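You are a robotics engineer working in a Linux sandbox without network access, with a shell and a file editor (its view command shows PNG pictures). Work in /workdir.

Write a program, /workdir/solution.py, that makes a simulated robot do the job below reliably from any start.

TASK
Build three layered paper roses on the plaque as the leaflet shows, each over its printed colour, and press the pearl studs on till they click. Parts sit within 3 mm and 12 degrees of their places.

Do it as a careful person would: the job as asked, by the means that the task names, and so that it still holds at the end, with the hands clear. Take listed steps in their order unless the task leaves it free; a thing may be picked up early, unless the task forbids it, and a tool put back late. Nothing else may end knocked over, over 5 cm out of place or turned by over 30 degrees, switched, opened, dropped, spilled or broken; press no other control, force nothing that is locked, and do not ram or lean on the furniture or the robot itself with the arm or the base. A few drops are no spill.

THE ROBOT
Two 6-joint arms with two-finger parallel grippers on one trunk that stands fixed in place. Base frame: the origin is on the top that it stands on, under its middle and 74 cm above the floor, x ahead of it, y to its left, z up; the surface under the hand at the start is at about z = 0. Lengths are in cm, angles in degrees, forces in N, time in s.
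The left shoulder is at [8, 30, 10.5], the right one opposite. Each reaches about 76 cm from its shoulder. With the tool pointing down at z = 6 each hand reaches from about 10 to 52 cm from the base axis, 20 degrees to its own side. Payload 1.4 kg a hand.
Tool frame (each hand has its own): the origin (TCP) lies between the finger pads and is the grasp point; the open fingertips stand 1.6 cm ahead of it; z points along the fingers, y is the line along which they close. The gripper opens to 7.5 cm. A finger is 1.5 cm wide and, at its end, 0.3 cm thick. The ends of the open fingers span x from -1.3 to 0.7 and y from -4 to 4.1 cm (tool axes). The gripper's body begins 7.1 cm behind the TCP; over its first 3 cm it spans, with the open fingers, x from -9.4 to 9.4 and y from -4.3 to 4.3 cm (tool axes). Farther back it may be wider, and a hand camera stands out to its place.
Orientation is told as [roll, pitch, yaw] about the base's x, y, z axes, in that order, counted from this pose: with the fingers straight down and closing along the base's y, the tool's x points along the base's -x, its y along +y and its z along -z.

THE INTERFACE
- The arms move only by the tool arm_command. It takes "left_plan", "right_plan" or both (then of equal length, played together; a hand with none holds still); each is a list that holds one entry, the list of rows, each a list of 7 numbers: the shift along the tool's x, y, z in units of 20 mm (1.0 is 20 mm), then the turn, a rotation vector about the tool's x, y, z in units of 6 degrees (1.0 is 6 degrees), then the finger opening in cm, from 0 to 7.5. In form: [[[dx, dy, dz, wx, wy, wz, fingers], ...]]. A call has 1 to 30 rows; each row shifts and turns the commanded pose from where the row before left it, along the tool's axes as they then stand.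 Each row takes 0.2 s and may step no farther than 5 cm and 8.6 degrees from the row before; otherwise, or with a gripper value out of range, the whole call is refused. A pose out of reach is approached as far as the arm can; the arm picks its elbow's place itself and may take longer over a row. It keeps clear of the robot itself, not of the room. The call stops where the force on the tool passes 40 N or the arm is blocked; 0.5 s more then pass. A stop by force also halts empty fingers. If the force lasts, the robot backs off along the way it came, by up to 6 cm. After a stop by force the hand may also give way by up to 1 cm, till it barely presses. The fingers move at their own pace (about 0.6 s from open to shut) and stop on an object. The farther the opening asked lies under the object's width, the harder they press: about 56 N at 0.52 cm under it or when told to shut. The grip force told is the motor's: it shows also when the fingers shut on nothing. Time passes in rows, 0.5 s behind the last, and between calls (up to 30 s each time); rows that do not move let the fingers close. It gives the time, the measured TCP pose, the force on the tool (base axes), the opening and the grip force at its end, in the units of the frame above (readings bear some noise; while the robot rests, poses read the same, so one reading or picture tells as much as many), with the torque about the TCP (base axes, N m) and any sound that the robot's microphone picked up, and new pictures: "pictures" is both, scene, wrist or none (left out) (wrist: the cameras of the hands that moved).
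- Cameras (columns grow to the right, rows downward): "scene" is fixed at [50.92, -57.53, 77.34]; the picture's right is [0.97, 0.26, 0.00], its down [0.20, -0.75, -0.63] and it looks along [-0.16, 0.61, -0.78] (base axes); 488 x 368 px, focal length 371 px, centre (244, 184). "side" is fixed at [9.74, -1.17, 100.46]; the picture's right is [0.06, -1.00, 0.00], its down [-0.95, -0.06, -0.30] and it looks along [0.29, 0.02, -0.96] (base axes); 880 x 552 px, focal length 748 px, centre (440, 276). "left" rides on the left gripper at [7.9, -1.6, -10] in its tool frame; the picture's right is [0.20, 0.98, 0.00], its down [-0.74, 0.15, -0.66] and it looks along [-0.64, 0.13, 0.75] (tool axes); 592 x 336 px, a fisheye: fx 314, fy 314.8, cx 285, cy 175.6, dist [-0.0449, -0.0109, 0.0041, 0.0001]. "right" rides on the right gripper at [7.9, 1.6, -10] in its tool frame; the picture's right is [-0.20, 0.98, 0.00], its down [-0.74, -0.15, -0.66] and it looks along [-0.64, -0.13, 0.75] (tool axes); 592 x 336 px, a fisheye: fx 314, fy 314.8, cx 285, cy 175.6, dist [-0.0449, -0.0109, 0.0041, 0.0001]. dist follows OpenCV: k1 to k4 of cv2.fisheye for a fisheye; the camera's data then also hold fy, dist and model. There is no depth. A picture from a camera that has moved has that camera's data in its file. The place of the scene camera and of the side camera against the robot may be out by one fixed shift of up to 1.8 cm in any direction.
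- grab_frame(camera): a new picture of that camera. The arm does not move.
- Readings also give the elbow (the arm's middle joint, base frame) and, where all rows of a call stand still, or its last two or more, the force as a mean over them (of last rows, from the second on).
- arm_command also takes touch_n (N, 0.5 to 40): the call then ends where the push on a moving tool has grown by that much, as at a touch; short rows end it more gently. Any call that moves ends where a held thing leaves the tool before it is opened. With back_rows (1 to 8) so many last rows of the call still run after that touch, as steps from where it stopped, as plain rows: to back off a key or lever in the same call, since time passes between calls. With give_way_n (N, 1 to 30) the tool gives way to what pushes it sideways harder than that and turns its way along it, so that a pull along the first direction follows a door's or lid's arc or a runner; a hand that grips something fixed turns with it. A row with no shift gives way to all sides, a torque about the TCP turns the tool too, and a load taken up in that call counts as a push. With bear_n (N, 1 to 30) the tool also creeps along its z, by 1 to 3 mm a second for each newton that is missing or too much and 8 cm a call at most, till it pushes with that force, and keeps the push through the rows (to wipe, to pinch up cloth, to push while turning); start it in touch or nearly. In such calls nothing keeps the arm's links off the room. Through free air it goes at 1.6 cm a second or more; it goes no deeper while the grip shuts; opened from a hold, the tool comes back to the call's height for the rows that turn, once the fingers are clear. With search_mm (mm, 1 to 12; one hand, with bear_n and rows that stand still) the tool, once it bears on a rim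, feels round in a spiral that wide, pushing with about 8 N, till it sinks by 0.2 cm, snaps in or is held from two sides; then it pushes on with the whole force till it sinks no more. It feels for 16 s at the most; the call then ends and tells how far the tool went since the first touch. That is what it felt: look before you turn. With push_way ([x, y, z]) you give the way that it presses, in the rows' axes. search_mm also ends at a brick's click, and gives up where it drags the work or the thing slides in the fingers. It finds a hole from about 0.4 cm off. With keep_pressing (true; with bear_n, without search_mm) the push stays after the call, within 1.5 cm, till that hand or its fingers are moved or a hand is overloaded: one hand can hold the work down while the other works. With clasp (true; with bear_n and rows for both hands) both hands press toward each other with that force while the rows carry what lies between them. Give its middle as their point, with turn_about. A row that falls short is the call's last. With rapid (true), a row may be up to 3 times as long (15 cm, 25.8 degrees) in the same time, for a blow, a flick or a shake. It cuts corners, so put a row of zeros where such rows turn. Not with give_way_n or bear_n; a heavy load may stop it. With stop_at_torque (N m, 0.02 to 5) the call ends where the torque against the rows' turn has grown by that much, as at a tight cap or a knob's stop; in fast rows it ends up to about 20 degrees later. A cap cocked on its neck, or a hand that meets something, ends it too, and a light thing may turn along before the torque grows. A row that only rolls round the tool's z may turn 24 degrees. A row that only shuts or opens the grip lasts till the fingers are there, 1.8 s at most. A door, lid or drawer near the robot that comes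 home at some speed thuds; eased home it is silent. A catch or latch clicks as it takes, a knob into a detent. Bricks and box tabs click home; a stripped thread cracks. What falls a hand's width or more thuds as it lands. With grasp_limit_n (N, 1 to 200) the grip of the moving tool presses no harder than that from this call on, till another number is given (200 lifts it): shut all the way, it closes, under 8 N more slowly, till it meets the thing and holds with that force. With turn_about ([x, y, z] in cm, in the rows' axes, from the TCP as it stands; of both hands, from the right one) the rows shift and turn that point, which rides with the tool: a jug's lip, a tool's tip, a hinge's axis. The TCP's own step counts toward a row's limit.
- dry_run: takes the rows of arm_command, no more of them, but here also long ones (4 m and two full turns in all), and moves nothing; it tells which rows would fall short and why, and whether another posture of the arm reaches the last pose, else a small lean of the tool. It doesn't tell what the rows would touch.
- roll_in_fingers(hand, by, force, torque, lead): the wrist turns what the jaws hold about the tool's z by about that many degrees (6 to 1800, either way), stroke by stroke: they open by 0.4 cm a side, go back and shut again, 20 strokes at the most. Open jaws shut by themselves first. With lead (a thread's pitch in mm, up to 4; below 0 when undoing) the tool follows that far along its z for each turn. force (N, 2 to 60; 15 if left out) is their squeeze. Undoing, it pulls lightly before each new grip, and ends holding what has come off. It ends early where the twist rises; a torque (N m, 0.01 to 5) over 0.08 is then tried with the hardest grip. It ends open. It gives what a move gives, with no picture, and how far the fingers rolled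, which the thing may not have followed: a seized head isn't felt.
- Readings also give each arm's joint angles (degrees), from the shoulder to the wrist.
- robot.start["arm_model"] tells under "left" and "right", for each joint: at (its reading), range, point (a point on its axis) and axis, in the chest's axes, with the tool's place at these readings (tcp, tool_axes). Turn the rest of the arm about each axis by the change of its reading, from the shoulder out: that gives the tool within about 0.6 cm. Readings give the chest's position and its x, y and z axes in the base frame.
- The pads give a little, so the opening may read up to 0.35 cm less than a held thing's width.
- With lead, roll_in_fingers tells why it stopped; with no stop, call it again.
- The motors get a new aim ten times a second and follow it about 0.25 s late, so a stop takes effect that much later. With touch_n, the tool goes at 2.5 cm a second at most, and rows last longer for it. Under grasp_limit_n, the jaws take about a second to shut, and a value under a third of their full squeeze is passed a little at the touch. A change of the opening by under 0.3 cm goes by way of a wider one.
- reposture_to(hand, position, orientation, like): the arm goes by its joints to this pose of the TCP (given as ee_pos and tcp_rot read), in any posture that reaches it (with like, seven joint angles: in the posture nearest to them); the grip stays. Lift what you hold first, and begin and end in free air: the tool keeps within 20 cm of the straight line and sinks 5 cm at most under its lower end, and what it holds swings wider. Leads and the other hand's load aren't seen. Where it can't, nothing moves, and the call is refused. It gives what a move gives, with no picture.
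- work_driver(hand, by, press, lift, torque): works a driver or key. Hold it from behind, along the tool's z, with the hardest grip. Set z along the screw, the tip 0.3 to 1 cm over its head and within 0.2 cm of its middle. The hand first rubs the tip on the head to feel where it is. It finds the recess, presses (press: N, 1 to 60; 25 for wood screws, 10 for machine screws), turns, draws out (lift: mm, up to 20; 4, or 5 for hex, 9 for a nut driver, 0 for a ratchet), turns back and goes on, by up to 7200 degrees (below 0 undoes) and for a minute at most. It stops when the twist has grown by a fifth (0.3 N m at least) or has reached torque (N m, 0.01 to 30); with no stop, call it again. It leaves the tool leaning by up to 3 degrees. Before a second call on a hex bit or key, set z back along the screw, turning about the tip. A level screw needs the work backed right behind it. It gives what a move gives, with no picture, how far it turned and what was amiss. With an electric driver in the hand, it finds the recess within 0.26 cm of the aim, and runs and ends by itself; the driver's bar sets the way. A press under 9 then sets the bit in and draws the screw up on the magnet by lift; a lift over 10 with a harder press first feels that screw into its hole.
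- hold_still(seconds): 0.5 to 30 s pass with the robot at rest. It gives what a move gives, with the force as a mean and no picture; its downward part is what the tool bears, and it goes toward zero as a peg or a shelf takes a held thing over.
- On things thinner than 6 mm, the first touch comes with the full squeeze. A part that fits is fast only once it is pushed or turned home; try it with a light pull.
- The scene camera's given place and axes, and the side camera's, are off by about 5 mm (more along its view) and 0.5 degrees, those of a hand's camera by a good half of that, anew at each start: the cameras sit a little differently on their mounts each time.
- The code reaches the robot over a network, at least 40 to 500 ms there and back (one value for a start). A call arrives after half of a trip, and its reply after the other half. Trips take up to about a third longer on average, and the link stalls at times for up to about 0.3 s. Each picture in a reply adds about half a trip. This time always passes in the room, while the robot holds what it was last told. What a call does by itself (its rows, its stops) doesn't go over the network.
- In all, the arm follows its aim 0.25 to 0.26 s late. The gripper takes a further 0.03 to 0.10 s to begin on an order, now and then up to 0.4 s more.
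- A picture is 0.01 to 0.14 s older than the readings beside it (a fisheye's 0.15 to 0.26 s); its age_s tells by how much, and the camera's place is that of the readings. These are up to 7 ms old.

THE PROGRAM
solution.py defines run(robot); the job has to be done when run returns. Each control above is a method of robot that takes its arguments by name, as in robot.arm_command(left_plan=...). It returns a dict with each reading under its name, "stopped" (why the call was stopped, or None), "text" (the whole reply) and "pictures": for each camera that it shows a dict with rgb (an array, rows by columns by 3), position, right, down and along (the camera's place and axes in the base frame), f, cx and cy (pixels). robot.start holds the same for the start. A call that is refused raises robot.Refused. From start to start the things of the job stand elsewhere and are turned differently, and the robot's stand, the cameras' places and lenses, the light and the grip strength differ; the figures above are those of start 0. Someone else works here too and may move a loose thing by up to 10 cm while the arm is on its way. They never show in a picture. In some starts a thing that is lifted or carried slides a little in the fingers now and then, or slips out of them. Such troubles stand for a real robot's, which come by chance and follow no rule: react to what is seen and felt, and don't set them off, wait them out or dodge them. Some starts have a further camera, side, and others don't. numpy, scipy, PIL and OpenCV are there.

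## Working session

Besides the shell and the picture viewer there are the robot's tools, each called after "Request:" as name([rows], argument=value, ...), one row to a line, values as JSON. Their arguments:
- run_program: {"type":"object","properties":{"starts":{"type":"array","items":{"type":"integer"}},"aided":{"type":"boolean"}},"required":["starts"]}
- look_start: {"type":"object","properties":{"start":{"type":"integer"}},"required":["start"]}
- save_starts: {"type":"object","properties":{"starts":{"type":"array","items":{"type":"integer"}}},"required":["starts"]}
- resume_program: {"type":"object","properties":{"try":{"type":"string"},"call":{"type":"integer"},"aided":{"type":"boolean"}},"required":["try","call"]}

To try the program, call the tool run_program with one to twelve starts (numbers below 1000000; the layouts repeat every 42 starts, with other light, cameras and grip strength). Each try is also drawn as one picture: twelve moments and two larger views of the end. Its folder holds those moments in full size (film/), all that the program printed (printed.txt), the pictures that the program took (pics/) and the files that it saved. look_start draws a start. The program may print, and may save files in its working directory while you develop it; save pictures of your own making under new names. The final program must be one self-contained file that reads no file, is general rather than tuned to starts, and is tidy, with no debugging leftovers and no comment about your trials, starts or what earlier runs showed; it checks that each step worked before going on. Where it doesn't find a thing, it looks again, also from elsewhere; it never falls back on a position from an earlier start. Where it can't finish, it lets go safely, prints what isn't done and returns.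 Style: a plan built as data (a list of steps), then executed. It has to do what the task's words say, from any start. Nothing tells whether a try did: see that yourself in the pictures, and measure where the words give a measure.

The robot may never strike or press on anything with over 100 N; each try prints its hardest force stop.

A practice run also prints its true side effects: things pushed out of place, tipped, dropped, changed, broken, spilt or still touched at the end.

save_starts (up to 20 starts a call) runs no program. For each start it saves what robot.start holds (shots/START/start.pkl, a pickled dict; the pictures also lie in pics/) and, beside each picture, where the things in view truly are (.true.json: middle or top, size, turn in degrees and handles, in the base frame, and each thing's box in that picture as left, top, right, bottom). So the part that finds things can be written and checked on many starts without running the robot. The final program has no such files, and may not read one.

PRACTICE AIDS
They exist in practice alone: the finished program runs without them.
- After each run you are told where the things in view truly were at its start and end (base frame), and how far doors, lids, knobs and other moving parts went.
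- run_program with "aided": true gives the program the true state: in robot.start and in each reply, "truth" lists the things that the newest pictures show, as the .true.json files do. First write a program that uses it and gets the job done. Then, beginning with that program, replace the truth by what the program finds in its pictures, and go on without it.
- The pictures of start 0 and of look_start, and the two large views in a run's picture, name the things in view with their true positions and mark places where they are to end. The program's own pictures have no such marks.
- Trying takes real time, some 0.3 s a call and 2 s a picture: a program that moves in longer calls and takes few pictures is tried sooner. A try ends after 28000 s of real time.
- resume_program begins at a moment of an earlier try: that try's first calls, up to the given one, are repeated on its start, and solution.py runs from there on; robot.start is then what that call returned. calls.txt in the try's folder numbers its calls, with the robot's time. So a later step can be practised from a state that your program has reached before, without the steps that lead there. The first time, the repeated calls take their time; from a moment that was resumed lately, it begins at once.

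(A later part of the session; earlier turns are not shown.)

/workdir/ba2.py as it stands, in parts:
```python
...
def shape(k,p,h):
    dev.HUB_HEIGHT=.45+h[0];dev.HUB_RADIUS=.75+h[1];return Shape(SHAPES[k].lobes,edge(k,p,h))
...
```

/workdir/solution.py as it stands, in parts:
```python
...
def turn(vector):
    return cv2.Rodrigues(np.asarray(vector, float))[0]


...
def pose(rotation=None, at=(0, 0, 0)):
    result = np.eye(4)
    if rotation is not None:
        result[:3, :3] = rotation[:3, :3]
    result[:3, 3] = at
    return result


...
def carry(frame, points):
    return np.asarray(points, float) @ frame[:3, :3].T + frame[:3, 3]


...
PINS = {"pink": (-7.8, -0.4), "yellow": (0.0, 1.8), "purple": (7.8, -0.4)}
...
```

Request:
run_program(starts=[136,140,143,150,151,153,157,161,162,164,166,167])

```text
start 136: the program ran to its end; ended at 1906 s after 1573 calls; force stops 0; side effects: none; picture: runs/046_start136/film.png
truly, at the start (base frame, cm): rose plaque middle [23.3, -4.4, 2.0], turned 145.0 degrees; paper leaf pair middle [3.1, 12.1, 0.4], turned 130.0 degrees; large pink petal layer middle [32.8, 24.6, 1.2], turned -90.0 degrees; medium pink petal layer middle [49.2, -40.0, 0.9], turned -141.0 degrees; small pink petal layer middle [36.7, -35.4, 1.0], turned 2.0 degrees; paper leaf pair middle [56.3, 28.4, 0.4], turned 37.0 degrees; large yellow petal layer middle [41.2, 23.6, 1.2], turned -103.0 degrees; medium yellow petal layer middle [13.5, -38.3, 0.8], turned -2.0 degrees; small yellow petal layer middle [25.9, -23.5, 1.0], turned -28.0 degrees; paper leaf pair middle [42.2, 16.3, 0.8], turned 0.0 degrees; large purple petal layer middle [25.4, 14.5, 1.2], turned -130.0 degrees; medium purple petal layer middle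 [29.8, -43.1, 0.8], turned 90.0 degrees; small purple petal layer middle [14.6, -21.7, 0.6], turned 120.0 degrees; pearl stud middle [5.8, -15.5, 0.7], turned 116.0 degrees; pearl stud middle [29.4, -35.2, 1.1], turned 132.0 degrees; pearl stud middle [49.2, -31.3, 0.7], turned 157.0 degrees
truly, at the end (base frame, cm): rose plaque middle [23.4, -4.4, 2.0], turned 144.0 degrees; paper leaf pair middle [17.3, 0.5, 2.0], turned 89.0 degrees; large pink petal layer middle [29.9, -8.6, 2.9], turned 108.0 degrees; medium pink petal layer middle [29.9, -8.6, 3.3], turned -144.0 degrees; small pink petal layer middle [29.9, -8.6, 3.6], turned 36.0 degrees; paper leaf pair middle [29.9, -8.6, 2.0], turned 20.0 degrees; large yellow petal layer middle [22.3, -5.8, 2.9], turned -180.0 degrees; medium yellow petal layer middle [22.3, -5.9, 3.3], turned 145.0 degrees; small yellow petal layer middle [22.3, -5.9, 3.6], turned -35.0 degrees; paper leaf pair middle [22.3, -5.8, 2.0], turned -24.0 degrees; large purple petal layer middle [17.3, 0.5, 2.9], turned -106.0 degrees; medium purple petal layer middle [17.3, 0.5, 3.3], turned -142.0 degrees; small purple petal layer middle [17.2, 0.5, 3.6], turned -107.0 degrees; pearl stud middle [17.3, 0.5, 4.2], turned 21.0 degrees; pearl stud middle [22.3, -5.8, 4.2], turned -56.0 degrees; letter b block middle [23.8, 51.2, 1.6], turned -90.0 degrees
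purple stud: the fingers don't get down to it; trying again

start 140: the program ran to its end; ended at 1469 s after 1096 calls; force stops 0; side effects: none; picture: runs/046_start140/film.png
truly, at the start (base frame, cm): rose plaque middle [35.8, -14.5, 2.0], turned -90.0 degrees; paper leaf pair middle [48.1, -5.3, 0.4], turned 103.0 degrees; large pink petal layer middle [45.7, 6.5, 1.2], turned 13.0 degrees; medium pink petal layer middle [40.7, -39.0, 1.2], turned -94.0 degrees; small pink petal layer middle [43.5, -56.4, 0.6], turned 151.0 degrees; paper leaf pair middle [48.7, 16.4, 0.8], turned -11.0 degrees; large yellow petal layer middle [16.2, 7.3, 0.8], turned 163.0 degrees; medium yellow petal layer middle [47.3, -18.3, 0.8], turned 147.0 degrees; small yellow petal layer middle [10.6, -42.5, 0.6], turned -96.0 degrees; paper leaf pair middle [29.2, 5.0, 0.8], turned 149.0 degrees; large purple petal layer middle [39.6, 15.7, 1.2], turned -160.0 degrees; medium purple petal layer middle [30.4, -57.5, 0.8], turned 41.0 degrees; small purple petal layer middle [46.8, -29.2, 0.7], turned 129.0 degrees; pearl stud middle [46.5, -13.1, 0.7], turned 91.0 degrees; pearl stud middle [25.4, -9.9, 0.7], turned 156.0 degrees; pearl stud middle [24.7, -22.7, 0.7], turned 160.0 degrees
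truly, at the end (base frame, cm): rose plaque middle [35.7, -14.3, 2.0], turned -91.0 degrees; paper leaf pair middle [37.5, -14.4, 2.0], turned -79.0 degrees; large pink petal layer middle [35.4, -6.6, 2.9], turned -54.0 degrees; medium pink petal layer middle [35.3, -6.5, 3.3], turned -18.0 degrees; small pink petal layer middle [35.3, -6.5, 3.6], turned -55.0 degrees; paper leaf pair middle [35.3, -6.6, 2.0], turned -35.0 degrees; large yellow petal layer middle [37.5, -14.3, 2.9], turned 90.0 degrees; medium yellow petal layer middle [37.5, -14.4, 3.3], turned 125.0 degrees; small yellow petal layer middle [37.5, -14.4, 3.6], turned -47.0 degrees; paper leaf pair middle [35.2, -22.2, 2.0], turned 35.0 degrees; large purple petal layer middle [35.2, -22.2, 2.9], turned 88.0 degrees; medium purple petal layer middle [35.2, -22.1, 3.3], turned 126.0 degrees; small purple petal layer middle [35.2, -22.1, 3.6], turned 81.0 degrees; pearl stud middle [37.5, -14.4, 4.2], turned 61.0 degrees; pearl stud middle [35.3, -6.5, 4.2], turned 153.0 degrees; pearl stud middle [35.2, -22.1, 4.2], turned 170.0 degrees
pink small: it isn't under the hand; trying again
Not done: secure stud purple: it doesn't sit as it should

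start 143: the program ran to its end; ended at 1388 s after 980 calls; force stops 0; side effects: none; picture: runs/046_start143/film.png
truly, at the start (base frame, cm): rose plaque middle [35.8, 5.5, 2.0], turned -90.0 degrees; paper leaf pair middle [36.6, 27.3, 0.8], turned -8.0 degrees; large pink petal layer middle [17.9, 32.2, 0.8], turned -162.0 degrees; medium pink petal layer middle [28.6, -36.0, 0.8], turned 115.0 degrees; small pink petal layer middle [21.8, 4.9, 0.6], turned -115.0 degrees; paper leaf pair middle [14.9, 18.4, 0.4], turned 61.0 degrees; large yellow petal layer middle [60.7, 33.7, 0.8], turned -5.0 degrees; medium yellow petal layer middle [43.5, -12.6, 1.2], turned -176.0 degrees; small yellow petal layer middle [45.2, -26.7, 1.0], turned 2.0 degrees; paper leaf pair middle [47.5, 14.6, 0.4], turned 6.0 degrees; large purple petal layer middle [28.4, 34.6, 1.2], turned -50.0 degrees; medium purple petal layer middle [37.3, -20.5, 1.2], turned -33.0 degrees; small purple petal layer middle [22.8, 15.5, 0.6], turned 113.0 degrees; pearl stud middle [50.0, 8.0, 0.7], turned -91.0 degrees; pearl stud middle [28.0, -17.7, 1.1], turned -98.0 degrees; pearl stud middle [16.0, -7.0, 0.7], turned -94.0 degrees
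truly, at the end (base frame, cm): rose plaque middle [35.8, 5.5, 2.0], turned -90.0 degrees; paper leaf pair middle [35.4, 13.3, 2.0], turned -35.0 degrees; large pink petal layer middle [35.4, 13.3, 2.9], turned -124.0 degrees; medium pink petal layer middle [35.4, 13.3, 3.3], turned -162.0 degrees; small pink petal layer middle [35.4, 13.3, 3.6], turned -126.0 degrees; paper leaf pair middle [35.4, -2.3, 2.0], turned 35.0 degrees; large yellow petal layer middle [37.6, 5.5, 2.9], turned 18.0 degrees; medium yellow petal layer middle [37.6, 5.5, 3.3], turned -161.0 degrees; small yellow petal layer middle [37.6, 5.5, 3.6], turned 89.0 degrees; paper leaf pair middle [37.6, 5.5, 2.0], turned -80.0 degrees; large purple petal layer middle [35.4, -2.3, 2.9], turned 162.0 degrees; medium purple petal layer middle [35.4, -2.3, 3.3], turned 54.0 degrees; small purple petal layer middle [35.4, -2.3, 3.6], turned 18.0 degrees; pearl stud middle [35.5, 13.3, 4.2], turned 161.0 degrees; pearl stud middle [35.4, -2.3, 4.2], turned 24.0 degrees; pearl stud middle [37.6, 5.5, 4.2], turned -45.0 degrees

start 150: the program ran to its end; ended at 1227 s after 925 calls; force stops 0; side effects: none; picture: runs/046_start150/film.png
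truly, at the start (base frame, cm): rose plaque middle [30.8, -11.0, 2.0], turned 179.0 degrees; paper leaf pair middle [21.5, 6.0, 0.4], turned -95.0 degrees; large pink petal layer middle [32.6, 4.5, 0.8], turned 143.0 degrees; medium pink petal layer middle [49.1, -11.3, 0.8], turned -18.0 degrees; small pink petal layer middle [16.1, -41.1, 0.6], turned -145.0 degrees; paper leaf pair middle [49.2, 9.6, 0.4], turned -19.0 degrees; large yellow petal layer middle [62.1, 24.8, 0.8], turned -52.0 degrees; medium yellow petal layer middle [37.6, -45.8, 0.8], turned 2.0 degrees; small yellow petal layer middle [57.5, -30.0, 0.6], turned 27.0 degrees; paper leaf pair middle [28.5, 20.2, 0.8], turned -150.0 degrees; large purple petal layer middle [11.9, 6.3, 0.8], turned 149.0 degrees; medium purple petal layer middle [31.2, -35.9, 1.2], turned 70.0 degrees; small purple petal layer middle [32.9, -25.8, 1.0], turned -2.0 degrees; pearl stud middle [48.9, -36.3, 1.1], turned 55.0 degrees; pearl stud middle [50.4, -16.9, 0.7], turned 133.0 degrees; pearl stud middle [47.3, -5.8, 0.7], turned -97.0 degrees
truly, at the end (base frame, cm): rose plaque middle [30.8, -11.0, 2.0], turned 179.0 degrees; paper leaf pair middle [38.6, -10.8, 2.0], turned -126.0 degrees; large pink petal layer middle [38.6, -10.8, 2.9], turned 144.0 degrees; medium pink petal layer middle [38.6, -10.8, 3.3], turned -110.0 degrees; small pink petal layer middle [38.6, -10.8, 3.6], turned -1.0 degrees; paper leaf pair middle [23.0, -10.5, 2.0], turned -65.0 degrees; large yellow petal layer middle [30.7, -12.8, 2.9], turned 71.0 degrees; medium yellow petal layer middle [30.7, -12.8, 3.3], turned 107.0 degrees; small yellow petal layer middle [30.7, -12.8, 3.6], turned 143.0 degrees; paper leaf pair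 middle [30.8, -12.7, 2.0], turned 9.0 degrees; large purple petal layer middle [23.0, -10.4, 2.9], turned 71.0 degrees; medium purple petal layer middle [23.0, -10.4, 3.3], turned 179.0 degrees; small purple petal layer middle [23.0, -10.4, 3.6], turned 72.0 degrees; pearl stud middle [38.6, -10.8, 4.2], turned 79.0 degrees; pearl stud middle [30.8, -12.8, 4.2], turned 82.0 degrees; pearl stud middle [23.0, -10.4, 4.2], turned -171.0 degrees

start 151: the program ran to its end; ended at 1297 s after 808 calls; force stops 0; side effects: none; picture: runs/046_start151/film.png
truly, at the start (base frame, cm): rose plaque middle [35.2, -13.4, 2.0], turned -91.0 degrees; paper leaf pair middle [48.7, -10.3, 0.4], turned 51.0 degrees; large pink petal layer middle [47.5, 12.6, 1.2], turned -146.0 degrees; medium pink petal layer middle [20.1, -20.7, 0.8], turned 52.0 degrees; small pink petal layer middle [46.8, -28.9, 0.6], turned 30.0 degrees; paper leaf pair middle [18.8, -10.3, 0.4], turned -156.0 degrees; large yellow petal layer middle [54.0, 22.0, 0.9], turned 101.0 degrees; medium yellow petal layer middle [38.2, -45.1, 1.2], turned -61.0 degrees; small yellow petal layer middle [58.3, -49.7, 0.6], turned -175.0 degrees; paper leaf pair middle [30.2, 5.5, 0.8], turned 129.0 degrees; large purple petal layer middle [12.9, 14.1, 0.8], turned 120.0 degrees; medium purple petal layer middle [49.9, -36.9, 1.2], turned -110.0 degrees; small purple petal layer middle [24.9, -38.6, 1.0], turned -100.0 degrees; pearl stud middle [38.3, -53.5, 0.7], turned -67.0 degrees; pearl stud middle [26.6, -55.4, 0.7], turned 55.0 degrees; pearl stud middle [20.1, -56.3, 0.7], turned -73.0 degrees
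truly, at the end (base frame, cm): rose plaque middle [35.2, -13.3, 2.0], turned -91.0 degrees; paper leaf pair middle [34.7, -21.2, 2.0], turned 34.0 degrees; large pink petal layer middle [34.9, -5.5, 2.9], turned 162.0 degrees; medium pink petal layer middle [34.9, -5.6, 3.3], turned 126.0 degrees; small pink petal layer middle [34.8, -5.5, 3.6], turned 17.0 degrees; paper leaf pair middle [36.9, -13.4, 2.0], turned -80.0 degrees; large yellow petal layer middle [36.9, -13.4, 2.9], turned -55.0 degrees; medium yellow petal layer middle [36.9, -13.4, 3.3], turned -18.0 degrees; small yellow petal layer middle [36.9, -13.4, 3.6], turned -55.0 degrees; paper leaf pair middle [34.8, -5.6, 2.0], turned -36.0 degrees; large purple petal layer middle [34.6, -21.1, 2.9], turned 89.0 degrees; medium purple petal layer middle [34.6, -21.1, 3.3], turned -91.0 degrees; small purple petal layer middle [34.6, -21.2, 3.6], turned -55.0 degrees; pearl stud middle [34.9, -5.5, 4.2], turned 12.0 degrees; pearl stud middle [37.0, -13.4, 4.2], turned 124.0 degrees; pearl stud middle [34.7, -21.1, 4.2], turned 4.0 degrees

start 153: the program ran to its end; ended at 1404 s after 1023 calls; force stops 0; side effects: none; picture: runs/046_start153/film.png
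truly, at the start (base frame, cm): rose plaque middle [35.8, 5.5, 2.0], turned -90.0 degrees; paper leaf pair middle [44.6, 25.0, 0.8], turned 86.0 degrees; large pink petal layer middle [59.7, 35.5, 0.8], turned -1.0 degrees; medium pink petal layer middle [45.0, -34.8, 0.8], turned -30.0 degrees; small pink petal layer middle [23.8, -0.6, 0.6], turned -11.0 degrees; paper leaf pair middle [47.9, 2.6, 0.4], turned -95.0 degrees; large yellow petal layer middle [31.1, 37.9, 1.2], turned -141.0 degrees; medium yellow petal layer middle [19.8, 8.4, 0.8], turned -162.0 degrees; small yellow petal layer middle [51.0, -14.5, 1.1], turned 89.0 degrees; paper leaf pair middle [40.3, 27.9, 0.8], turned 97.0 degrees; large purple petal layer middle [29.0, 24.5, 1.2], turned 108.0 degrees; medium purple petal layer middle [32.5, -14.7, 1.2], turned 55.0 degrees; small purple petal layer middle [8.5, -14.6, 0.6], turned -40.0 degrees; pearl stud middle [14.6, 11.4, 0.7], turned 116.0 degrees; pearl stud middle [19.3, -1.9, 0.7], turned -104.0 degrees; pearl stud middle [46.9, -27.8, 1.1], turned -76.0 degrees
truly, at the end (base frame, cm): rose plaque middle [35.8, 5.5, 2.0], turned -90.0 degrees; paper leaf pair middle [37.6, 5.5, 2.0], turned 101.0 degrees; large pink petal layer middle [35.4, 13.3, 2.9], turned -54.0 degrees; medium pink petal layer middle [35.4, 13.3, 3.3], turned 125.0 degrees; small pink petal layer middle [35.4, 13.3, 3.6], turned 12.0 degrees; paper leaf pair middle [35.4, -2.3, 2.0], turned -146.0 degrees; large yellow petal layer middle [37.6, 5.5, 2.9], turned 90.0 degrees; medium yellow petal layer middle [37.6, 5.5, 3.3], turned -162.0 degrees; small yellow petal layer middle [37.6, 5.5, 3.6], turned -126.0 degrees; paper leaf pair middle [35.4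, 13.3, 2.0], turned 145.0 degrees; large purple petal layer middle [35.4, -2.3, 2.9], turned -127.0 degrees; medium purple petal layer middle [35.4, -2.3, 3.3], turned 53.0 degrees; small purple petal layer middle [35.4, -2.3, 3.6], turned 18.0 degrees; pearl stud middle [35.4, 13.3, 4.2], turned 125.0 degrees; pearl stud middle [37.6, 5.5, 4.2], turned -63.0 degrees; pearl stud middle [35.4, -2.3, 4.2], turned -118.0 degrees

start 157: the program ran to its end; ended at 1173 s after 983 calls; force stops 0; side effects: none; picture: runs/046_start157/film.png
truly, at the start (base frame, cm): rose plaque middle [33.4, 5.9, 2.0], turned -94.0 degrees; paper leaf pair middle [17.6, 3.3, 0.4], turned 1.0 degrees; large pink petal layer middle [9.7, 15.9, 0.8], turned -4.0 degrees; medium pink petal layer middle [47.6, -19.0, 1.2], turned 9.0 degrees; small pink petal layer middle [27.7, -21.0, 1.0], turned -25.0 degrees; paper leaf pair middle [35.4, 24.8, 0.8], turned -112.0 degrees; large yellow petal layer middle [54.8, 34.3, 1.0], turned 87.0 degrees; medium yellow petal layer middle [40.2, -12.5, 1.2], turned -46.0 degrees; small yellow petal layer middle [47.5, 10.4, 0.6], turned 39.0 degrees; paper leaf pair middle [47.2, 26.3, 0.8], turned 0.0 degrees; large purple petal layer middle [37.4, 36.0, 1.2], turned -68.0 degrees; medium purple petal layer middle [7.6, -7.1, 0.8], turned 42.0 degrees; small purple petal layer middle [15.6, -6.1, 0.6], turned 72.0 degrees; pearl stud middle [46.9, -5.0, 0.7], turned 141.0 degrees; pearl stud middle [56.8, -29.5, 0.7], turned 62.0 degrees; pearl stud middle [43.4, 1.2, 0.7], turned -24.0 degrees
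truly, at the end (base frame, cm): rose plaque middle [33.4, 5.9, 2.0], turned -93.0 degrees; paper leaf pair middle [35.2, 5.8, 2.0], turned -84.0 degrees; large pink petal layer middle [33.5, 13.8, 2.9], turned 14.0 degrees; medium pink petal layer middle [33.4, 13.8, 3.3], turned -92.0 degrees; small pink petal layer middle [33.4, 13.7, 3.6], turned 163.0 degrees; paper leaf pair middle [32.5, -1.8, 2.0], turned -148.0 degrees; large yellow petal layer middle [35.2, 5.8, 2.9], turned 160.0 degrees; medium yellow petal layer middle [35.2, 5.8, 3.3], turned -165.0 degrees; small yellow petal layer middle [35.2, 5.9, 3.6], turned 87.0 degrees; paper leaf pair middle [33.5, 13.8, 2.0], turned -39.0 degrees; large purple petal layer middle [32.5, -1.8, 2.9], turned -129.0 degrees; medium purple petal layer middle [32.5, -1.8, 3.3], turned -94.0 degrees; small purple petal layer middle [32.5, -1.8, 3.6], turned 158.0 degrees; pearl stud middle [32.5, -1.8, 4.2], turned 65.0 degrees; pearl stud middle [35.2, 5.8, 4.2], turned -101.0 degrees; pearl stud middle [33.5, 13.7, 4.2], turned 42.0 degrees
yellow leaf: it isn't under the hand; trying again

start 161: the program ran to its end; ended at 1503 s after 1161 calls; force stops 0; side effects: none; picture: runs/046_start161/film.png
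truly, at the start (base frame, cm): rose plaque middle [31.3, 25.6, 2.0], turned -53.0 degrees; paper leaf pair middle [13.1, 36.9, 0.4], turned -73.0 degrees; large pink petal layer middle [37.8, 54.6, 1.2], turned -90.0 degrees; medium pink petal layer middle [36.8, 5.0, 1.2], turned -79.0 degrees; small pink petal layer middle [48.9, 24.7, 0.6], turned -164.0 degrees; paper leaf pair middle [29.6, 54.8, 0.8], turned 1.0 degrees; large yellow petal layer middle [56.4, 57.8, 0.8], turned 58.0 degrees; medium yellow petal layer middle [40.5, -14.8, 0.8], turned -138.0 degrees; small yellow petal layer middle [21.2, -5.0, 0.7], turned 128.0 degrees; paper leaf pair middle [47.8, 56.2, 0.8], turned 81.0 degrees; large purple petal layer middle [11.6, 49.5, 0.8], turned 160.0 degrees; medium purple petal layer middle [54.4, -16.2, 0.8], turned 33.0 degrees; small purple petal layer middle [14.4, 7.9, 0.6], turned -134.0 degrees; pearl stud middle [58.5, -3.9, 0.7], turned -79.0 degrees; pearl stud middle [34.4, -5.6, 1.1], turned 9.0 degrees; pearl stud middle [31.1, 0.1, 1.1], turned 79.0 degrees
truly, at the end (base frame, cm): rose plaque middle [31.3, 25.6, 2.0], turned -53.0 degrees; paper leaf pair middle [35.6, 19.1, 2.0], turned 72.0 degrees; large pink petal layer middle [26.3, 31.6, 2.9], turned -89.0 degrees; medium pink petal layer middle [26.3, 31.7, 3.3], turned 19.0 degrees; small pink petal layer middle [26.3, 31.6, 3.6], turned -93.0 degrees; paper leaf pair middle [26.3, 31.6, 2.0], turned 1.0 degrees; large yellow petal layer middle [32.7, 26.7, 2.9], turned 55.0 degrees; medium yellow petal layer middle [32.7, 26.7, 3.3], turned 19.0 degrees; small yellow petal layer middle [32.7, 26.7, 3.6], turned -18.0 degrees; paper leaf pair middle [32.7, 26.7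, 2.0], turned -45.0 degrees; large purple petal layer middle [35.6, 19.1, 2.9], turned 54.0 degrees; medium purple petal layer middle [35.6, 19.2, 3.3], turned 90.0 degrees; small purple petal layer middle [35.7, 19.1, 3.6], turned -89.0 degrees; pearl stud middle [35.7, 19.1, 4.2], turned 20.0 degrees; pearl stud middle [32.8, 26.7, 4.2], turned 105.0 degrees; pearl stud middle [26.3, 31.6, 4.2], turned 107.0 degrees
purple leaf: the fingers don't get down to it; trying again
purple medium: it slipped out of the fingers; trying again
purple medium: it slipped out of the fingers; trying again

start 162: the program ran to its end; ended at 1727 s after 1197 calls; force stops 0; side effects: none; picture: runs/046_start162/film.png
truly, at the start (base frame, cm): rose plaque middle [29.4, 5.6, 2.0], turned -25.0 degrees; paper leaf pair middle [28.9, 25.9, 0.8], turned 43.0 degrees; large pink petal layer middle [15.7, 28.9, 1.3], turned -179.0 degrees; medium pink petal layer middle [30.4, -34.1, 0.8], turned 159.0 degrees; small pink petal layer middle [13.1, -25.5, 0.6], turned -169.0 degrees; paper leaf pair middle [58.7, 33.2, 0.4], turned 2.0 degrees; large yellow petal layer middle [36.5, 37.9, 1.2], turned -87.0 degrees; medium yellow petal layer middle [44.0, -18.0, 1.2], turned -52.0 degrees; small yellow petal layer middle [19.9, -12.4, 1.1], turned -88.0 degrees; paper leaf pair middle [38.2, 26.5, 0.8], turned 3.0 degrees; large purple petal layer middle [18.6, 37.6, 1.3], turned -160.0 degrees; medium purple petal layer middle [35.9, -26.3, 1.2], turned -129.0 degrees; small purple petal layer middle [30.9, -19.3, 1.0], turned 130.0 degrees; pearl stud middle [18.9, -22.6, 1.1], turned 35.0 degrees; pearl stud middle [42.9, -8.7, 0.7], turned 38.0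 degrees; pearl stud middle [34.9, -14.5, 1.1], turned -51.0 degrees
truly, at the end (base frame, cm): rose plaque middle [29.4, 5.6, 2.0], turned -25.0 degrees; paper leaf pair middle [30.2, 7.2, 2.0], turned -15.0 degrees; large pink petal layer middle [22.2, 8.6, 2.9], turned -134.0 degrees; medium pink petal layer middle [22.2, 8.5, 3.3], turned -169.0 degrees; small pink petal layer middle [22.2, 8.6, 3.6], turned 83.0 degrees; paper leaf pair middle [22.2, 8.6, 2.0], turned 31.0 degrees; large yellow petal layer middle [30.2, 7.2, 2.9], turned 82.0 degrees; medium yellow petal layer middle [30.2, 7.2, 3.3], turned -26.0 degrees; small yellow petal layer middle [30.1, 7.2, 3.6], turned 154.0 degrees; paper leaf pair middle [36.3, 1.9, 2.0], turned -81.0 degrees; large purple petal layer middle [36.3, 1.9, 2.9], turned 154.0 degrees; medium purple petal layer middle [36.3, 1.8, 3.3], turned 118.0 degrees; small purple petal layer middle [36.2, 1.8, 3.6], turned -133.0 degrees; pearl stud middle [30.2, 7.2, 4.2], turned 42.0 degrees; pearl stud middle [36.3, 1.9, 4.2], turned -49.0 degrees; pearl stud middle [22.2, 8.5, 4.2], turned 24.0 degrees
yellow small: it slipped out of the fingers; trying again

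start 164: the program ran to its end; ended at 1260 s after 1007 calls; force stops 0; side effects: none; picture: runs/046_start164/film.png
truly, at the start (base frame, cm): rose plaque middle [34.4, -4.6, 2.0], turned -87.0 degrees; paper leaf pair middle [16.8, 1.3, 0.4], turned 0.0 degrees; large pink petal layer middle [62.3, 24.9, 0.8], turned -25.0 degrees; medium pink petal layer middle [46.7, -31.1, 1.2], turned 39.0 degrees; small pink petal layer middle [27.2, -44.1, 0.6], turned -120.0 degrees; paper leaf pair middle [28.4, 27.4, 0.8], turned -142.0 degrees; large yellow petal layer middle [49.5, 16.8, 1.2], turned -27.0 degrees; medium yellow petal layer middle [55.7, -33.7, 0.8], turned -101.0 degrees; small yellow petal layer middle [36.3, -35.6, 1.0], turned -11.0 degrees; paper leaf pair middle [49.0, 0.1, 0.4], turned 136.0 degrees; large purple petal layer middle [7.7, 10.2, 0.8], turned 57.0 degrees; medium purple petal layer middle [17.9, -22.2, 0.8], turned 115.0 degrees; small purple petal layer middle [49.5, -9.1, 0.6], turned -164.0 degrees; pearl stud middle [16.8, -2.7, 0.7], turned -75.0 degrees; pearl stud middle [44.9, -12.3, 0.7], turned -102.0 degrees; pearl stud middle [37.7, -44.5, 0.7], turned -99.0 degrees
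truly, at the end (base frame, cm): rose plaque middle [34.4, -4.6, 2.0], turned -87.0 degrees; paper leaf pair middle [34.4, -12.4, 2.0], turned 38.0 degrees; large pink petal layer middle [33.6, 3.2, 2.9], turned -123.0 degrees; medium pink petal layer middle [33.6, 3.1, 3.3], turned -159.0 degrees; small pink petal layer middle [33.6, 3.2, 3.6], turned -123.0 degrees; paper leaf pair middle [33.6, 3.2, 2.0], turned 148.0 degrees; large yellow petal layer middle [36.2, -4.5, 2.9], turned -123.0 degrees; medium yellow petal layer middle [36.2, -4.5, 3.3], turned 128.0 degrees; small yellow petal layer middle [36.2, -4.5, 3.6], turned -52.0 degrees; paper leaf pair middle [36.1, -4.5, 2.0], turned 102.0 degrees; large purple petal layer middle [34.4, -12.4, 2.9], turned 93.0 degrees; medium purple petal layer middle [34.3, -12.4, 3.3], turned 56.0 degrees; small purple petal layer middle [34.4, -12.4, 3.6], turned -51.0 degrees; pearl stud middle [33.6, 3.2, 4.2], turned -42.0 degrees; pearl stud middle [34.4, -12.4, 4.2], turned -100.0 degrees; pearl stud middle [36.2, -4.5, 4.2], turned -45.0 degrees
yellow small: it slipped out of the fingers; trying again

start 166: the program ran to its end; ended at 1121 s after 862 calls; force stops 0; side effects: none; picture: runs/046_start166/film.png
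truly, at the start (base frame, cm): rose plaque middle [35.0, 16.9, 2.0], turned -90.0 degrees; paper leaf pair middle [48.1, 35.9, 0.8], turned 73.0 degrees; large pink petal layer middle [43.8, 52.4, 1.0], turned -12.0 degrees; medium pink petal layer middle [47.8, -27.2, 0.8], turned -101.0 degrees; small pink petal layer middle [45.7, 13.8, 0.6], turned 167.0 degrees; paper leaf pair middle [27.5, 35.4, 0.8], turned 119.0 degrees; large yellow petal layer middle [12.7, 43.9, 0.8], turned 121.0 degrees; medium yellow petal layer middle [45.5, -7.5, 1.2], turned 61.0 degrees; small yellow petal layer middle [50.0, 4.7, 0.6], turned -119.0 degrees; paper leaf pair middle [21.3, 18.7, 0.4], turned -89.0 degrees; large purple petal layer middle [28.9, 47.9, 1.2], turned 22.0 degrees; medium purple petal layer middle [25.1, -6.7, 1.2], turned 90.0 degrees; small purple petal layer middle [25.7, -14.3, 1.0], turned 176.0 degrees; pearl stud middle [49.7, 21.1, 0.7], turned -109.0 degrees; pearl stud middle [45.7, 19.5, 0.7], turned -160.0 degrees; pearl stud middle [22.4, 9.2, 0.7], turned -57.0 degrees
truly, at the end (base frame, cm): rose plaque middle [35.0, 16.9, 2.0], turned -90.0 degrees; paper leaf pair middle [34.5, 24.7, 2.0], turned -35.0 degrees; large pink petal layer middle [34.5, 24.7, 2.9], turned -126.0 degrees; medium pink petal layer middle [34.5, 24.6, 3.3], turned 55.0 degrees; small pink petal layer middle [34.5, 24.7, 3.6], turned 162.0 degrees; paper leaf pair middle [36.7, 16.9, 2.0], turned 101.0 degrees; large yellow petal layer middle [36.7, 16.9, 2.9], turned 91.0 degrees; medium yellow petal layer middle [36.7, 16.9, 3.3], turned 127.0 degrees; small yellow petal layer middle [36.8, 16.9, 3.6], turned 19.0 degrees; paper leaf pair middle [34.6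, 9.1, 2.0], turned 35.0 degrees; large purple petal layer middle [34.6, 9.1, 2.9], turned -53.0 degrees; medium purple petal layer middle [34.6, 9.1, 3.3], turned 54.0 degrees; small purple petal layer middle [34.6, 9.1, 3.6], turned 91.0 degrees; pearl stud middle [34.6, 9.1, 4.2], turned -58.0 degrees; pearl stud middle [34.5, 24.7, 4.2], turned -172.0 degrees; pearl stud middle [36.8, 16.9, 4.2], turned -37.0 degrees
purple small: it slipped out of the fingers; trying again

start 167: the program ran to its end; ended at 1689 s after 1076 calls; force stops 0; side effects: none; picture: runs/046_start167/film.png
truly, at the start (base frame, cm): rose plaque middle [35.8, 5.5, 2.0], turned -90.0 degrees; paper leaf pair middle [37.8, 35.7, 0.8], turned -124.0 degrees; large pink petal layer middle [49.5, 18.7, 0.8], turned 64.0 degrees; medium pink petal layer middle [48.2, -31.3, 0.9], turned 117.0 degrees; small pink petal layer middle [46.8, -7.3, 0.6], turned 23.0 degrees; paper leaf pair middle [47.9, 3.4, 0.4], turned 36.0 degrees; large yellow petal layer middle [54.6, 33.1, 1.0], turned -87.0 degrees; medium yellow petal layer middle [12.6, -15.9, 0.8], turned -37.0 degrees; small yellow petal layer middle [62.8, -23.3, 0.6], turned 106.0 degrees; paper leaf pair middle [21.6, 13.5, 0.4], turned 130.0 degrees; large purple petal layer middle [20.4, 30.5, 0.9], turned 80.0 degrees; medium purple petal layer middle [33.2, -18.6, 1.2], turned -101.0 degrees; small purple petal layer middle [31.3, -32.9, 0.6], turned -74.0 degrees; pearl stud middle [51.6, 12.0, 0.7], turned 160.0 degrees; pearl stud middle [48.0, -2.7, 0.7], turned 148.0 degrees; grey petal tray middle [37.7, 31.0, 0.6], turned -88.0 degrees
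truly, at the end (base frame, cm): rose plaque middle [35.8, 5.5, 2.0], turned -90.0 degrees; paper leaf pair middle [37.6, 5.5, 2.0], turned 100.0 degrees; large pink petal layer middle [35.4, 13.3, 2.9], turned 89.0 degrees; medium pink petal layer middle [35.4, 13.3, 3.3], turned -161.0 degrees; small pink petal layer middle [35.4, 13.3, 3.6], turned 18.0 degrees; paper leaf pair middle [35.4, 13.3, 2.0], turned 146.0 degrees; large yellow petal layer middle [37.6, 5.5, 2.9], turned -53.0 degrees; medium yellow petal layer middle [37.6, 5.5, 3.3], turned -18.0 degrees; small yellow petal layer middle [37.6, 5.5, 3.6], turned -55.0 degrees; paper leaf pair middle [35.4, -2.3, 2.0], turned 35.0 degrees; large purple petal layer middle [35.4, -2.3, 2.9], turned 18.0 degrees; medium purple petal layer middle [35.4, -2.3, 3.3], turned -18.0 degrees; small purple petal layer middle [35.4, -2.3, 3.6], turned -54.0 degrees; pearl stud middle [37.6, 5.5, 4.2], turned 39.0 degrees; pearl stud middle [35.4, -2.3, 4.2], turned 60.0 degrees; pearl stud middle [35.4, 13.3, 4.2], turned 22.0 degrees
pink medium: it isn't under the hand; trying again
```

```bash
cd /workdir; ls runs/046_start140 runs/046_start136/film; ls runs/046_start136/pics | tail -3; ls runs/046_start140/pics | tail -3; grep -n -i "click\|snap" runs/046_start140/calls.txt | cut -c1-200 | tail -20; tail -40 runs/046_start140/calls.txt | cut -c1-220; grep -n "snapped" src/e_arm.py; for n in 136 140 143 150 151 153 157 161 162 164 166 167; do echo $n $(grep -c -i "click\|snap" runs/046_start$n/calls.txt); done
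```

```text
runs/046_start136/film:
00_0s.png
01_52s.png
02_109s.png
03_182s.png
04_284s.png
05_440s.png
06_705s.png
07_868s.png
08_1072s.png
09_1322s.png
10_1625s.png
11_1906s.png

runs/046_start140:
calls.txt
film
film.png
pics
printed.txt
solution.py
917_right.png
929_right.json
929_right.png
989_right.png
994_right.json
994_right.png
1057 1412.5 s arm_command
1058 1413.5 s reposture_to
1059 1413.7 s dry_run
1060 1415.2 s arm_command
1061 1415.4 s grab_frame
1062 1417.2 s reposture_to
1063 1417.4 s dry_run
1064 1419.0 s arm_command
1065 1420.5 s arm_command
1066 1420.6 s grab_frame
1067 1422.2 s arm_command
1068 1423.6 s arm_command
1069 1424.9 s arm_command
1070 1427.8 s arm_command
1071 1430.5 s arm_command
1072 1431.8 s arm_command
1073 1433.3 s arm_command
1074 1434.8 s arm_command
1075 1436.6 s arm_command
1076 1437.6 s reposture_to
1077 1437.8 s dry_run
1078 1439.8 s arm_command
1079 1439.9 s grab_frame
1080 1441.9 s reposture_to
1081 1442.2 s dry_run
1082 1443.8 s arm_command
1083 1445.4 s arm_command
1084 1445.6 s grab_frame
1085 1447.2 s arm_command
1086 1448.5 s arm_command
1087 1449.9 s arm_command
1088 1452.8 s arm_command
1089 1455.5 s arm_command
1090 1456.8 s arm_command
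1091 1458.4 s arm_command
1092 1459.9 s arm_command
1093 1461.6 s arm_command
1094 1462.8 s reposture_to
1095 1463.1 s dry_run
1096 1468.7 s arm_command
57:        self.snapped, self.load, self.held = False, None, None
65:            self.snapped = sound == "snap"
136 0
140 0
143 0
150 0
151 0
153 0
157 0
161 0
162 0
164 0
166 0
167 0
```

View /workdir/runs/046_start136/film.png

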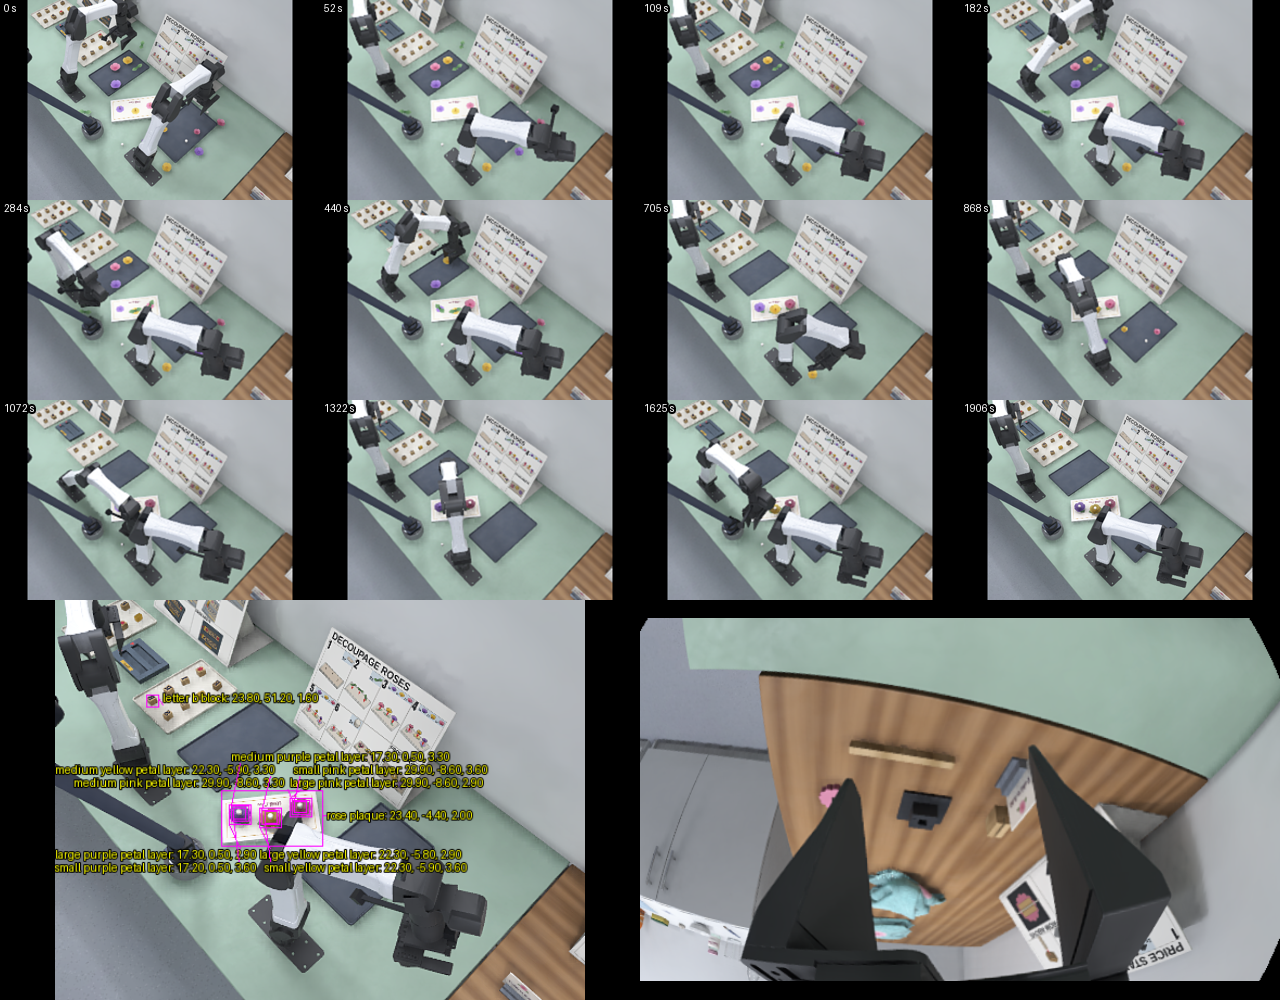

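```bash
cd /workdir && rm -f tmp/m.png; python - <<'E'
import cv2,glob,numpy as np,os
def last(r,k):
    f=sorted(glob.glob(f'runs/{r}/pics/*.png'),key=lambda p:int(os.path.basename(p).split('_')[0]))
    print(len(f),f[-k:]);return [cv2.resize(cv2.imread(p),(592,336)) for p in f[-k:]]
a=last('046_start136',2);b=last('046_start140',4)
cv2.imwrite('tmp/m.png',np.vstack([np.hstack(a),np.hstack(b[:2]),np.hstack(b[2:])]))
E
awk '{print $4}' runs/046_start140/calls.txt | tail -300 | cut -c1 | tr -d '\n'; echo; sed -n 55,70p src/e_arm.py
```

```text
240 ['runs/046_start136/pics/1633_left.png', 'runs/046_start136/pics/1638_left.png']
239 ['runs/046_start140/pics/1121_right.png', 'runs/046_start140/pics/1126_right.png', 'runs/046_start140/pics/1139_right.png', 'runs/046_start140/pics/1144_right.png']
aaaaaagagaaaagrdagaaagaaaaaaardagdrdagdagaaaagagrdagaaagaaagaaaaaaaagaagaaaaagrdagrdaagaaaaaaaaardagaaagaaaaaaaardagrdaagaaaaaaraaaardagrdaagaaaaaaaaaardagrdaagaaaaaaaaardagrdaagaaaaaaaaaardagrdaagaaaaaaaaardagaaagaaaaaaaardagrdaagaaaaaaaaaardagrdaagaaaaaaraaaardagrdaagaaaaaaaaardagrdaagaaaaaaaaarda
        self.lag, self.bias = FRICTION_LAG.copy(), 0
        self.balance = np.ones(3, np.float32)
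        self.snapped, self.load, self.held = False, None, None
        self.note(robot.start)
        self.aim, self.first_joints, self.opening = self.joints, self.joints, WIDE_OPEN
        self.mount = inverse(self.read) @ camera_pose(robot.start["pictures"][name])

    def note(self, reply):
        self.reply = reply
        for sound in re.findall("snap|pop", str(reply.get("heard", ""))):
            self.snapped = sound == "snap"
        turned = Rotation.from_euler("xyz", reply[f"{self.name}_tcp_rot"], degrees=True).as_matrix()
        self.read = pose(turned @ TOOL_DOWN, reply[f"{self.name}_ee_pos"])
        self.joints = self.linkage.solve(self.read)
        if self.joints is None:
            self.joints = self.linkage.from_reading(reply[f"{self.name}_joint angles"])
```

View /workdir/tmp/m.png

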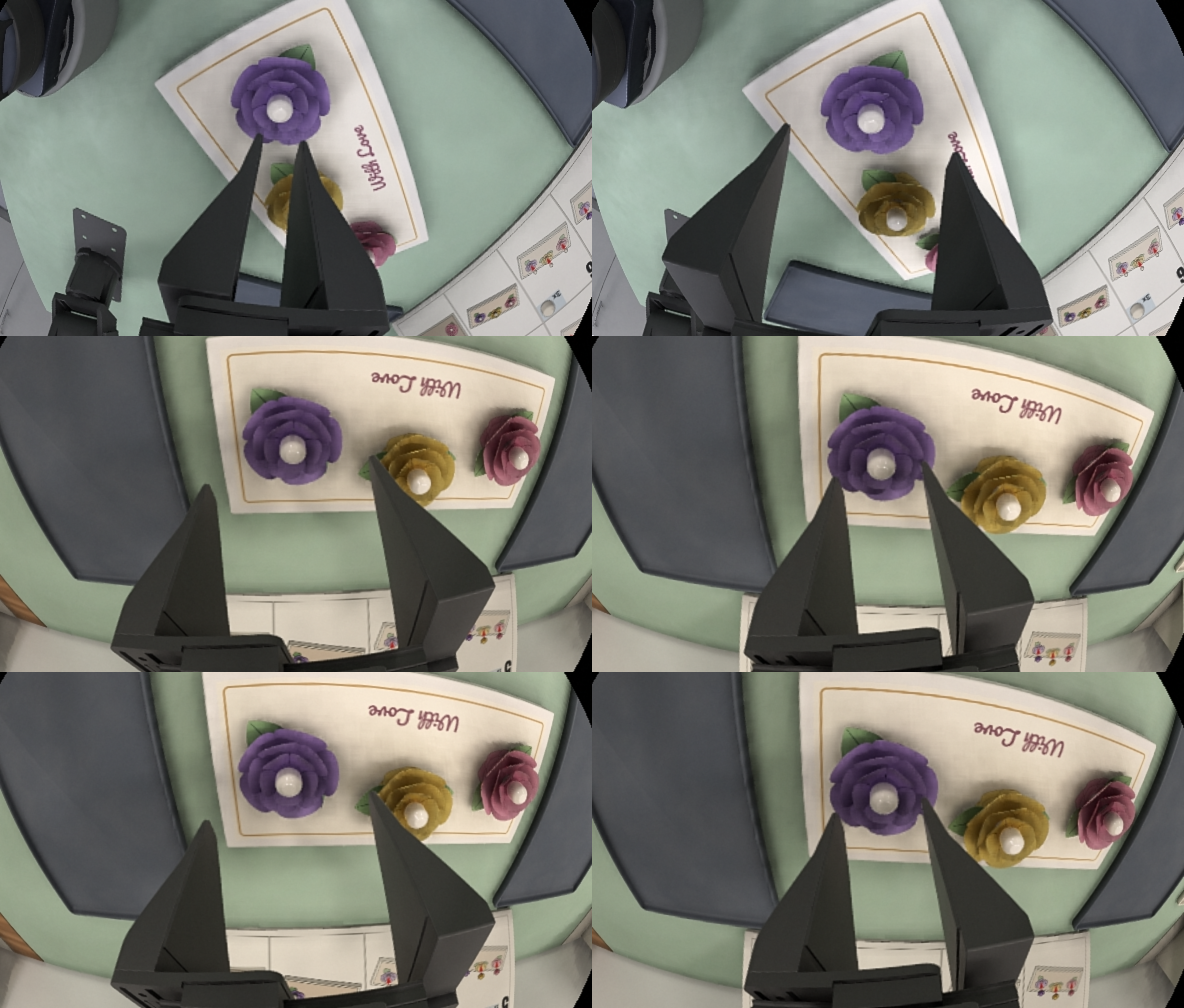

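```bash
cd /workdir && rm -f tmp/m.png; python - <<'E'
import numpy as np,cv2,glob,os
import solution as S
# plaque(x,y,yaw); per rose pink,yellow,purple: leaf,large,medium,small (x,y,yaw)
R={136:[(23.4,-4.4,144),[(29.9,-8.6,20),(29.9,-8.6,108),(29.9,-8.6,-144),(29.9,-8.6,36)],[(22.3,-5.8,-24),(22.3,-5.8,-180),(22.3,-5.9,145),(22.3,-5.9,-35)],[(17.3,.5,89),(17.3,.5,-106),(17.3,.5,-142),(17.2,.5,-107)]],
140:[(35.7,-14.3,-91),[(35.3,-6.6,-35),(35.4,-6.6,-54),(35.3,-6.5,-18),(35.3,-6.5,-55)],[(37.5,-14.4,-79),(37.5,-14.3,90),(37.5,-14.4,125),(37.5,-14.4,-47)],[(35.2,-22.2,35),(35.2,-22.2,88),(35.2,-22.1,126),(35.2,-22.1,81)]],
143:[(35.8,5.5,-90),[(35.4,13.3,a) for a in(-35,-124,-162,-126)],[(37.6,5.5,a) for a in(-80,18,-161,89)],[(35.4,-2.3,a) for a in(35,162,54,18)]],
150:[(30.8,-11,179),[(38.6,-10.8,a) for a in(-126,144,-110,-1)],[(30.7,-12.8,a) for a in(9,71,107,143)],[(23,-10.4,a) for a in(-65,71,179,72)]],
151:[(35.2,-13.3,-91),[(34.8,-5.6,a) for a in(-36,162,126,17)],[(36.9,-13.4,a) for a in(-80,-55,-18,-55)],[(34.6,-21.2,a) for a in(34,89,-91,-55)]],
153:[(35.8,5.5,-90),[(35.4,13.3,a) for a in(145,-54,125,12)],[(37.6,5.5,a) for a in(101,90,-162,-126)],[(35.4,-2.3,a) for a in(-146,-127,53,18)]],
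157:[(33.4,5.9,-93),[(33.5,13.8,a) for a in(-39,14,-92,163)],[(35.2,5.8,a) for a in(-84,160,-165,87)],[(32.5,-1.8,a) for a in(-148,-129,-94,158)]],
161:[(31.3,25.6,-53),[(26.3,31.7,a) for a in(1,-89,19,-93)],[(32.7,26.7,a) for a in(-45,55,19,-18)],[(35.6,19.2,a) for a in(72,54,90,-89)]],
162:[(29.4,5.6,-25),[(22.2,8.6,a) for a in(31,-134,-169,83)],[(30.2,7.2,a) for a in(-15,82,-26,154)],[(36.2,1.8,a) for a in(-81,154,118,-133)]],
164:[(34.4,-4.6,-87),[(33.6,3.2,a) for a in(148,-123,-159,-123)],[(36.2,-4.5,a) for a in(102,-123,128,-52)],[(34.3,-12.4,a) for a in(38,93,56,-51)]],
166:[(35,16.9,-90),[(34.5,24.6,a) for a in(-35,-126,55,162)],[(36.7,16.9,a) for a in(101,91,127,19)],[(34.6,9.1,a) for a in(35,-53,54,91)]],
167:[(35.8,5.5,-90),[(35.4,13.3,a) for a in(146,89,-161,18)],[(37.6,5.5,a) for a in(100,-53,-18,-55)],[(35.4,-2.3,a) for a in(35,18,-18,-54)]]}
w=lambda a,p:(a+p/2)%p-p/2
for n,(P,*ro) in R.items():
    F=S.pose(S.turn(S.Z*P[2]*S.DEG),[*P[:2],0]);A=[];D=[]
    for c,la,r in zip(S.PINS,(55,10,-55),ro):
        pin=S.carry(F,[*S.PINS[c],0])[:2]
        for (x,y,a),t,p in zip(r,(la,36,0,36),(180,72,72,72)):
            A.append(int(w(a-P[2]-t,p)));D.append(np.hypot(*(pin-[x,y])))
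    print(n,A,'max %d deg, %.1f mm'%(max(map(abs,A)),10*max(D)))
f=sorted(glob.glob('runs/046_start136/pics/*.png'),key=lambda p:int(os.path.basename(p).split('_')[0]))
im=cv2.imread('runs/046_start136/film/11_1906s.png');h,wd=im.shape[:2]
c=cv2.resize(im[int(h*.42):int(h*.66),int(wd*.28):int(wd*.58)],(592,336),interpolation=cv2.INTER_CUBIC)
I=[c]+[cv2.imread(f[k]) for k in(-4,-8,-9)]
cv2.imwrite('tmp/m.png',np.vstack([np.hstack(I[:2]),np.hstack(I[2:])]))
E
cmp solution.py runs/046_start167/solution.py && echo same; grep -n -i "start [0-9]\|trial\|debug\|print(" solution.py
```

```text
136 [1, 0, 0, 0, 2, 0, 1, 1, 0, 2, 2, 1] max 2 deg, 1.3 mm
140 [1, 1, 1, 0, 2, 1, 0, 8, 1, -1, 1, -8] max 8 deg, 1.7 mm
143 [0, 2, 0, 0, 0, 0, 1, -1, 0, 0, 0, 0] max 2 deg, 0.0 mm
150 [0, 1, -1, 0, 0, 0, 0, 0, -9, 0, 0, 1] max 9 deg, 0.7 mm
151 [0, 1, 1, 0, 1, 0, 1, 0, 0, 0, 0, 0] max 1 deg, 1.7 mm
153 [0, 0, -1, -6, 1, 0, 0, 0, -1, -1, -1, 0] max 6 deg, 0.0 mm
157 [-1, -1, 1, 4, -1, 1, 0, 0, 0, 0, -1, -1] max 4 deg, 1.3 mm
161 [-1, 0, 0, -4, -2, 0, 0, -1, 0, -1, -1, 0] max 4 deg, 1.1 mm
162 [1, -1, 0, 0, 0, -1, -1, -1, -1, -1, -1, 0] max 1 deg, 1.7 mm
164 [0, 0, 0, 0, -1, 0, -1, -1, 0, 0, -1, 0] max 1 deg, 1.1 mm
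166 [0, 0, 1, 0, 1, 1, 1, 1, 0, 1, 0, 1] max 1 deg, 1.4 mm
167 [1, -1, 1, 0, 0, 1, 0, -1, 0, 0, 0, 0] max 1 deg, 0.0 mm
same
1485:    """Improves rough poses of a part by trial; gives the one that all these clues support best."""
2437:                print(f"{colour} {kind}: {trouble}; trying again")
2472:                print(f"{colour} {kind}: {trouble}; trying again")
2499:            print(f"Not done: {action.__name__} {' '.join(details)}: {reason}")
```

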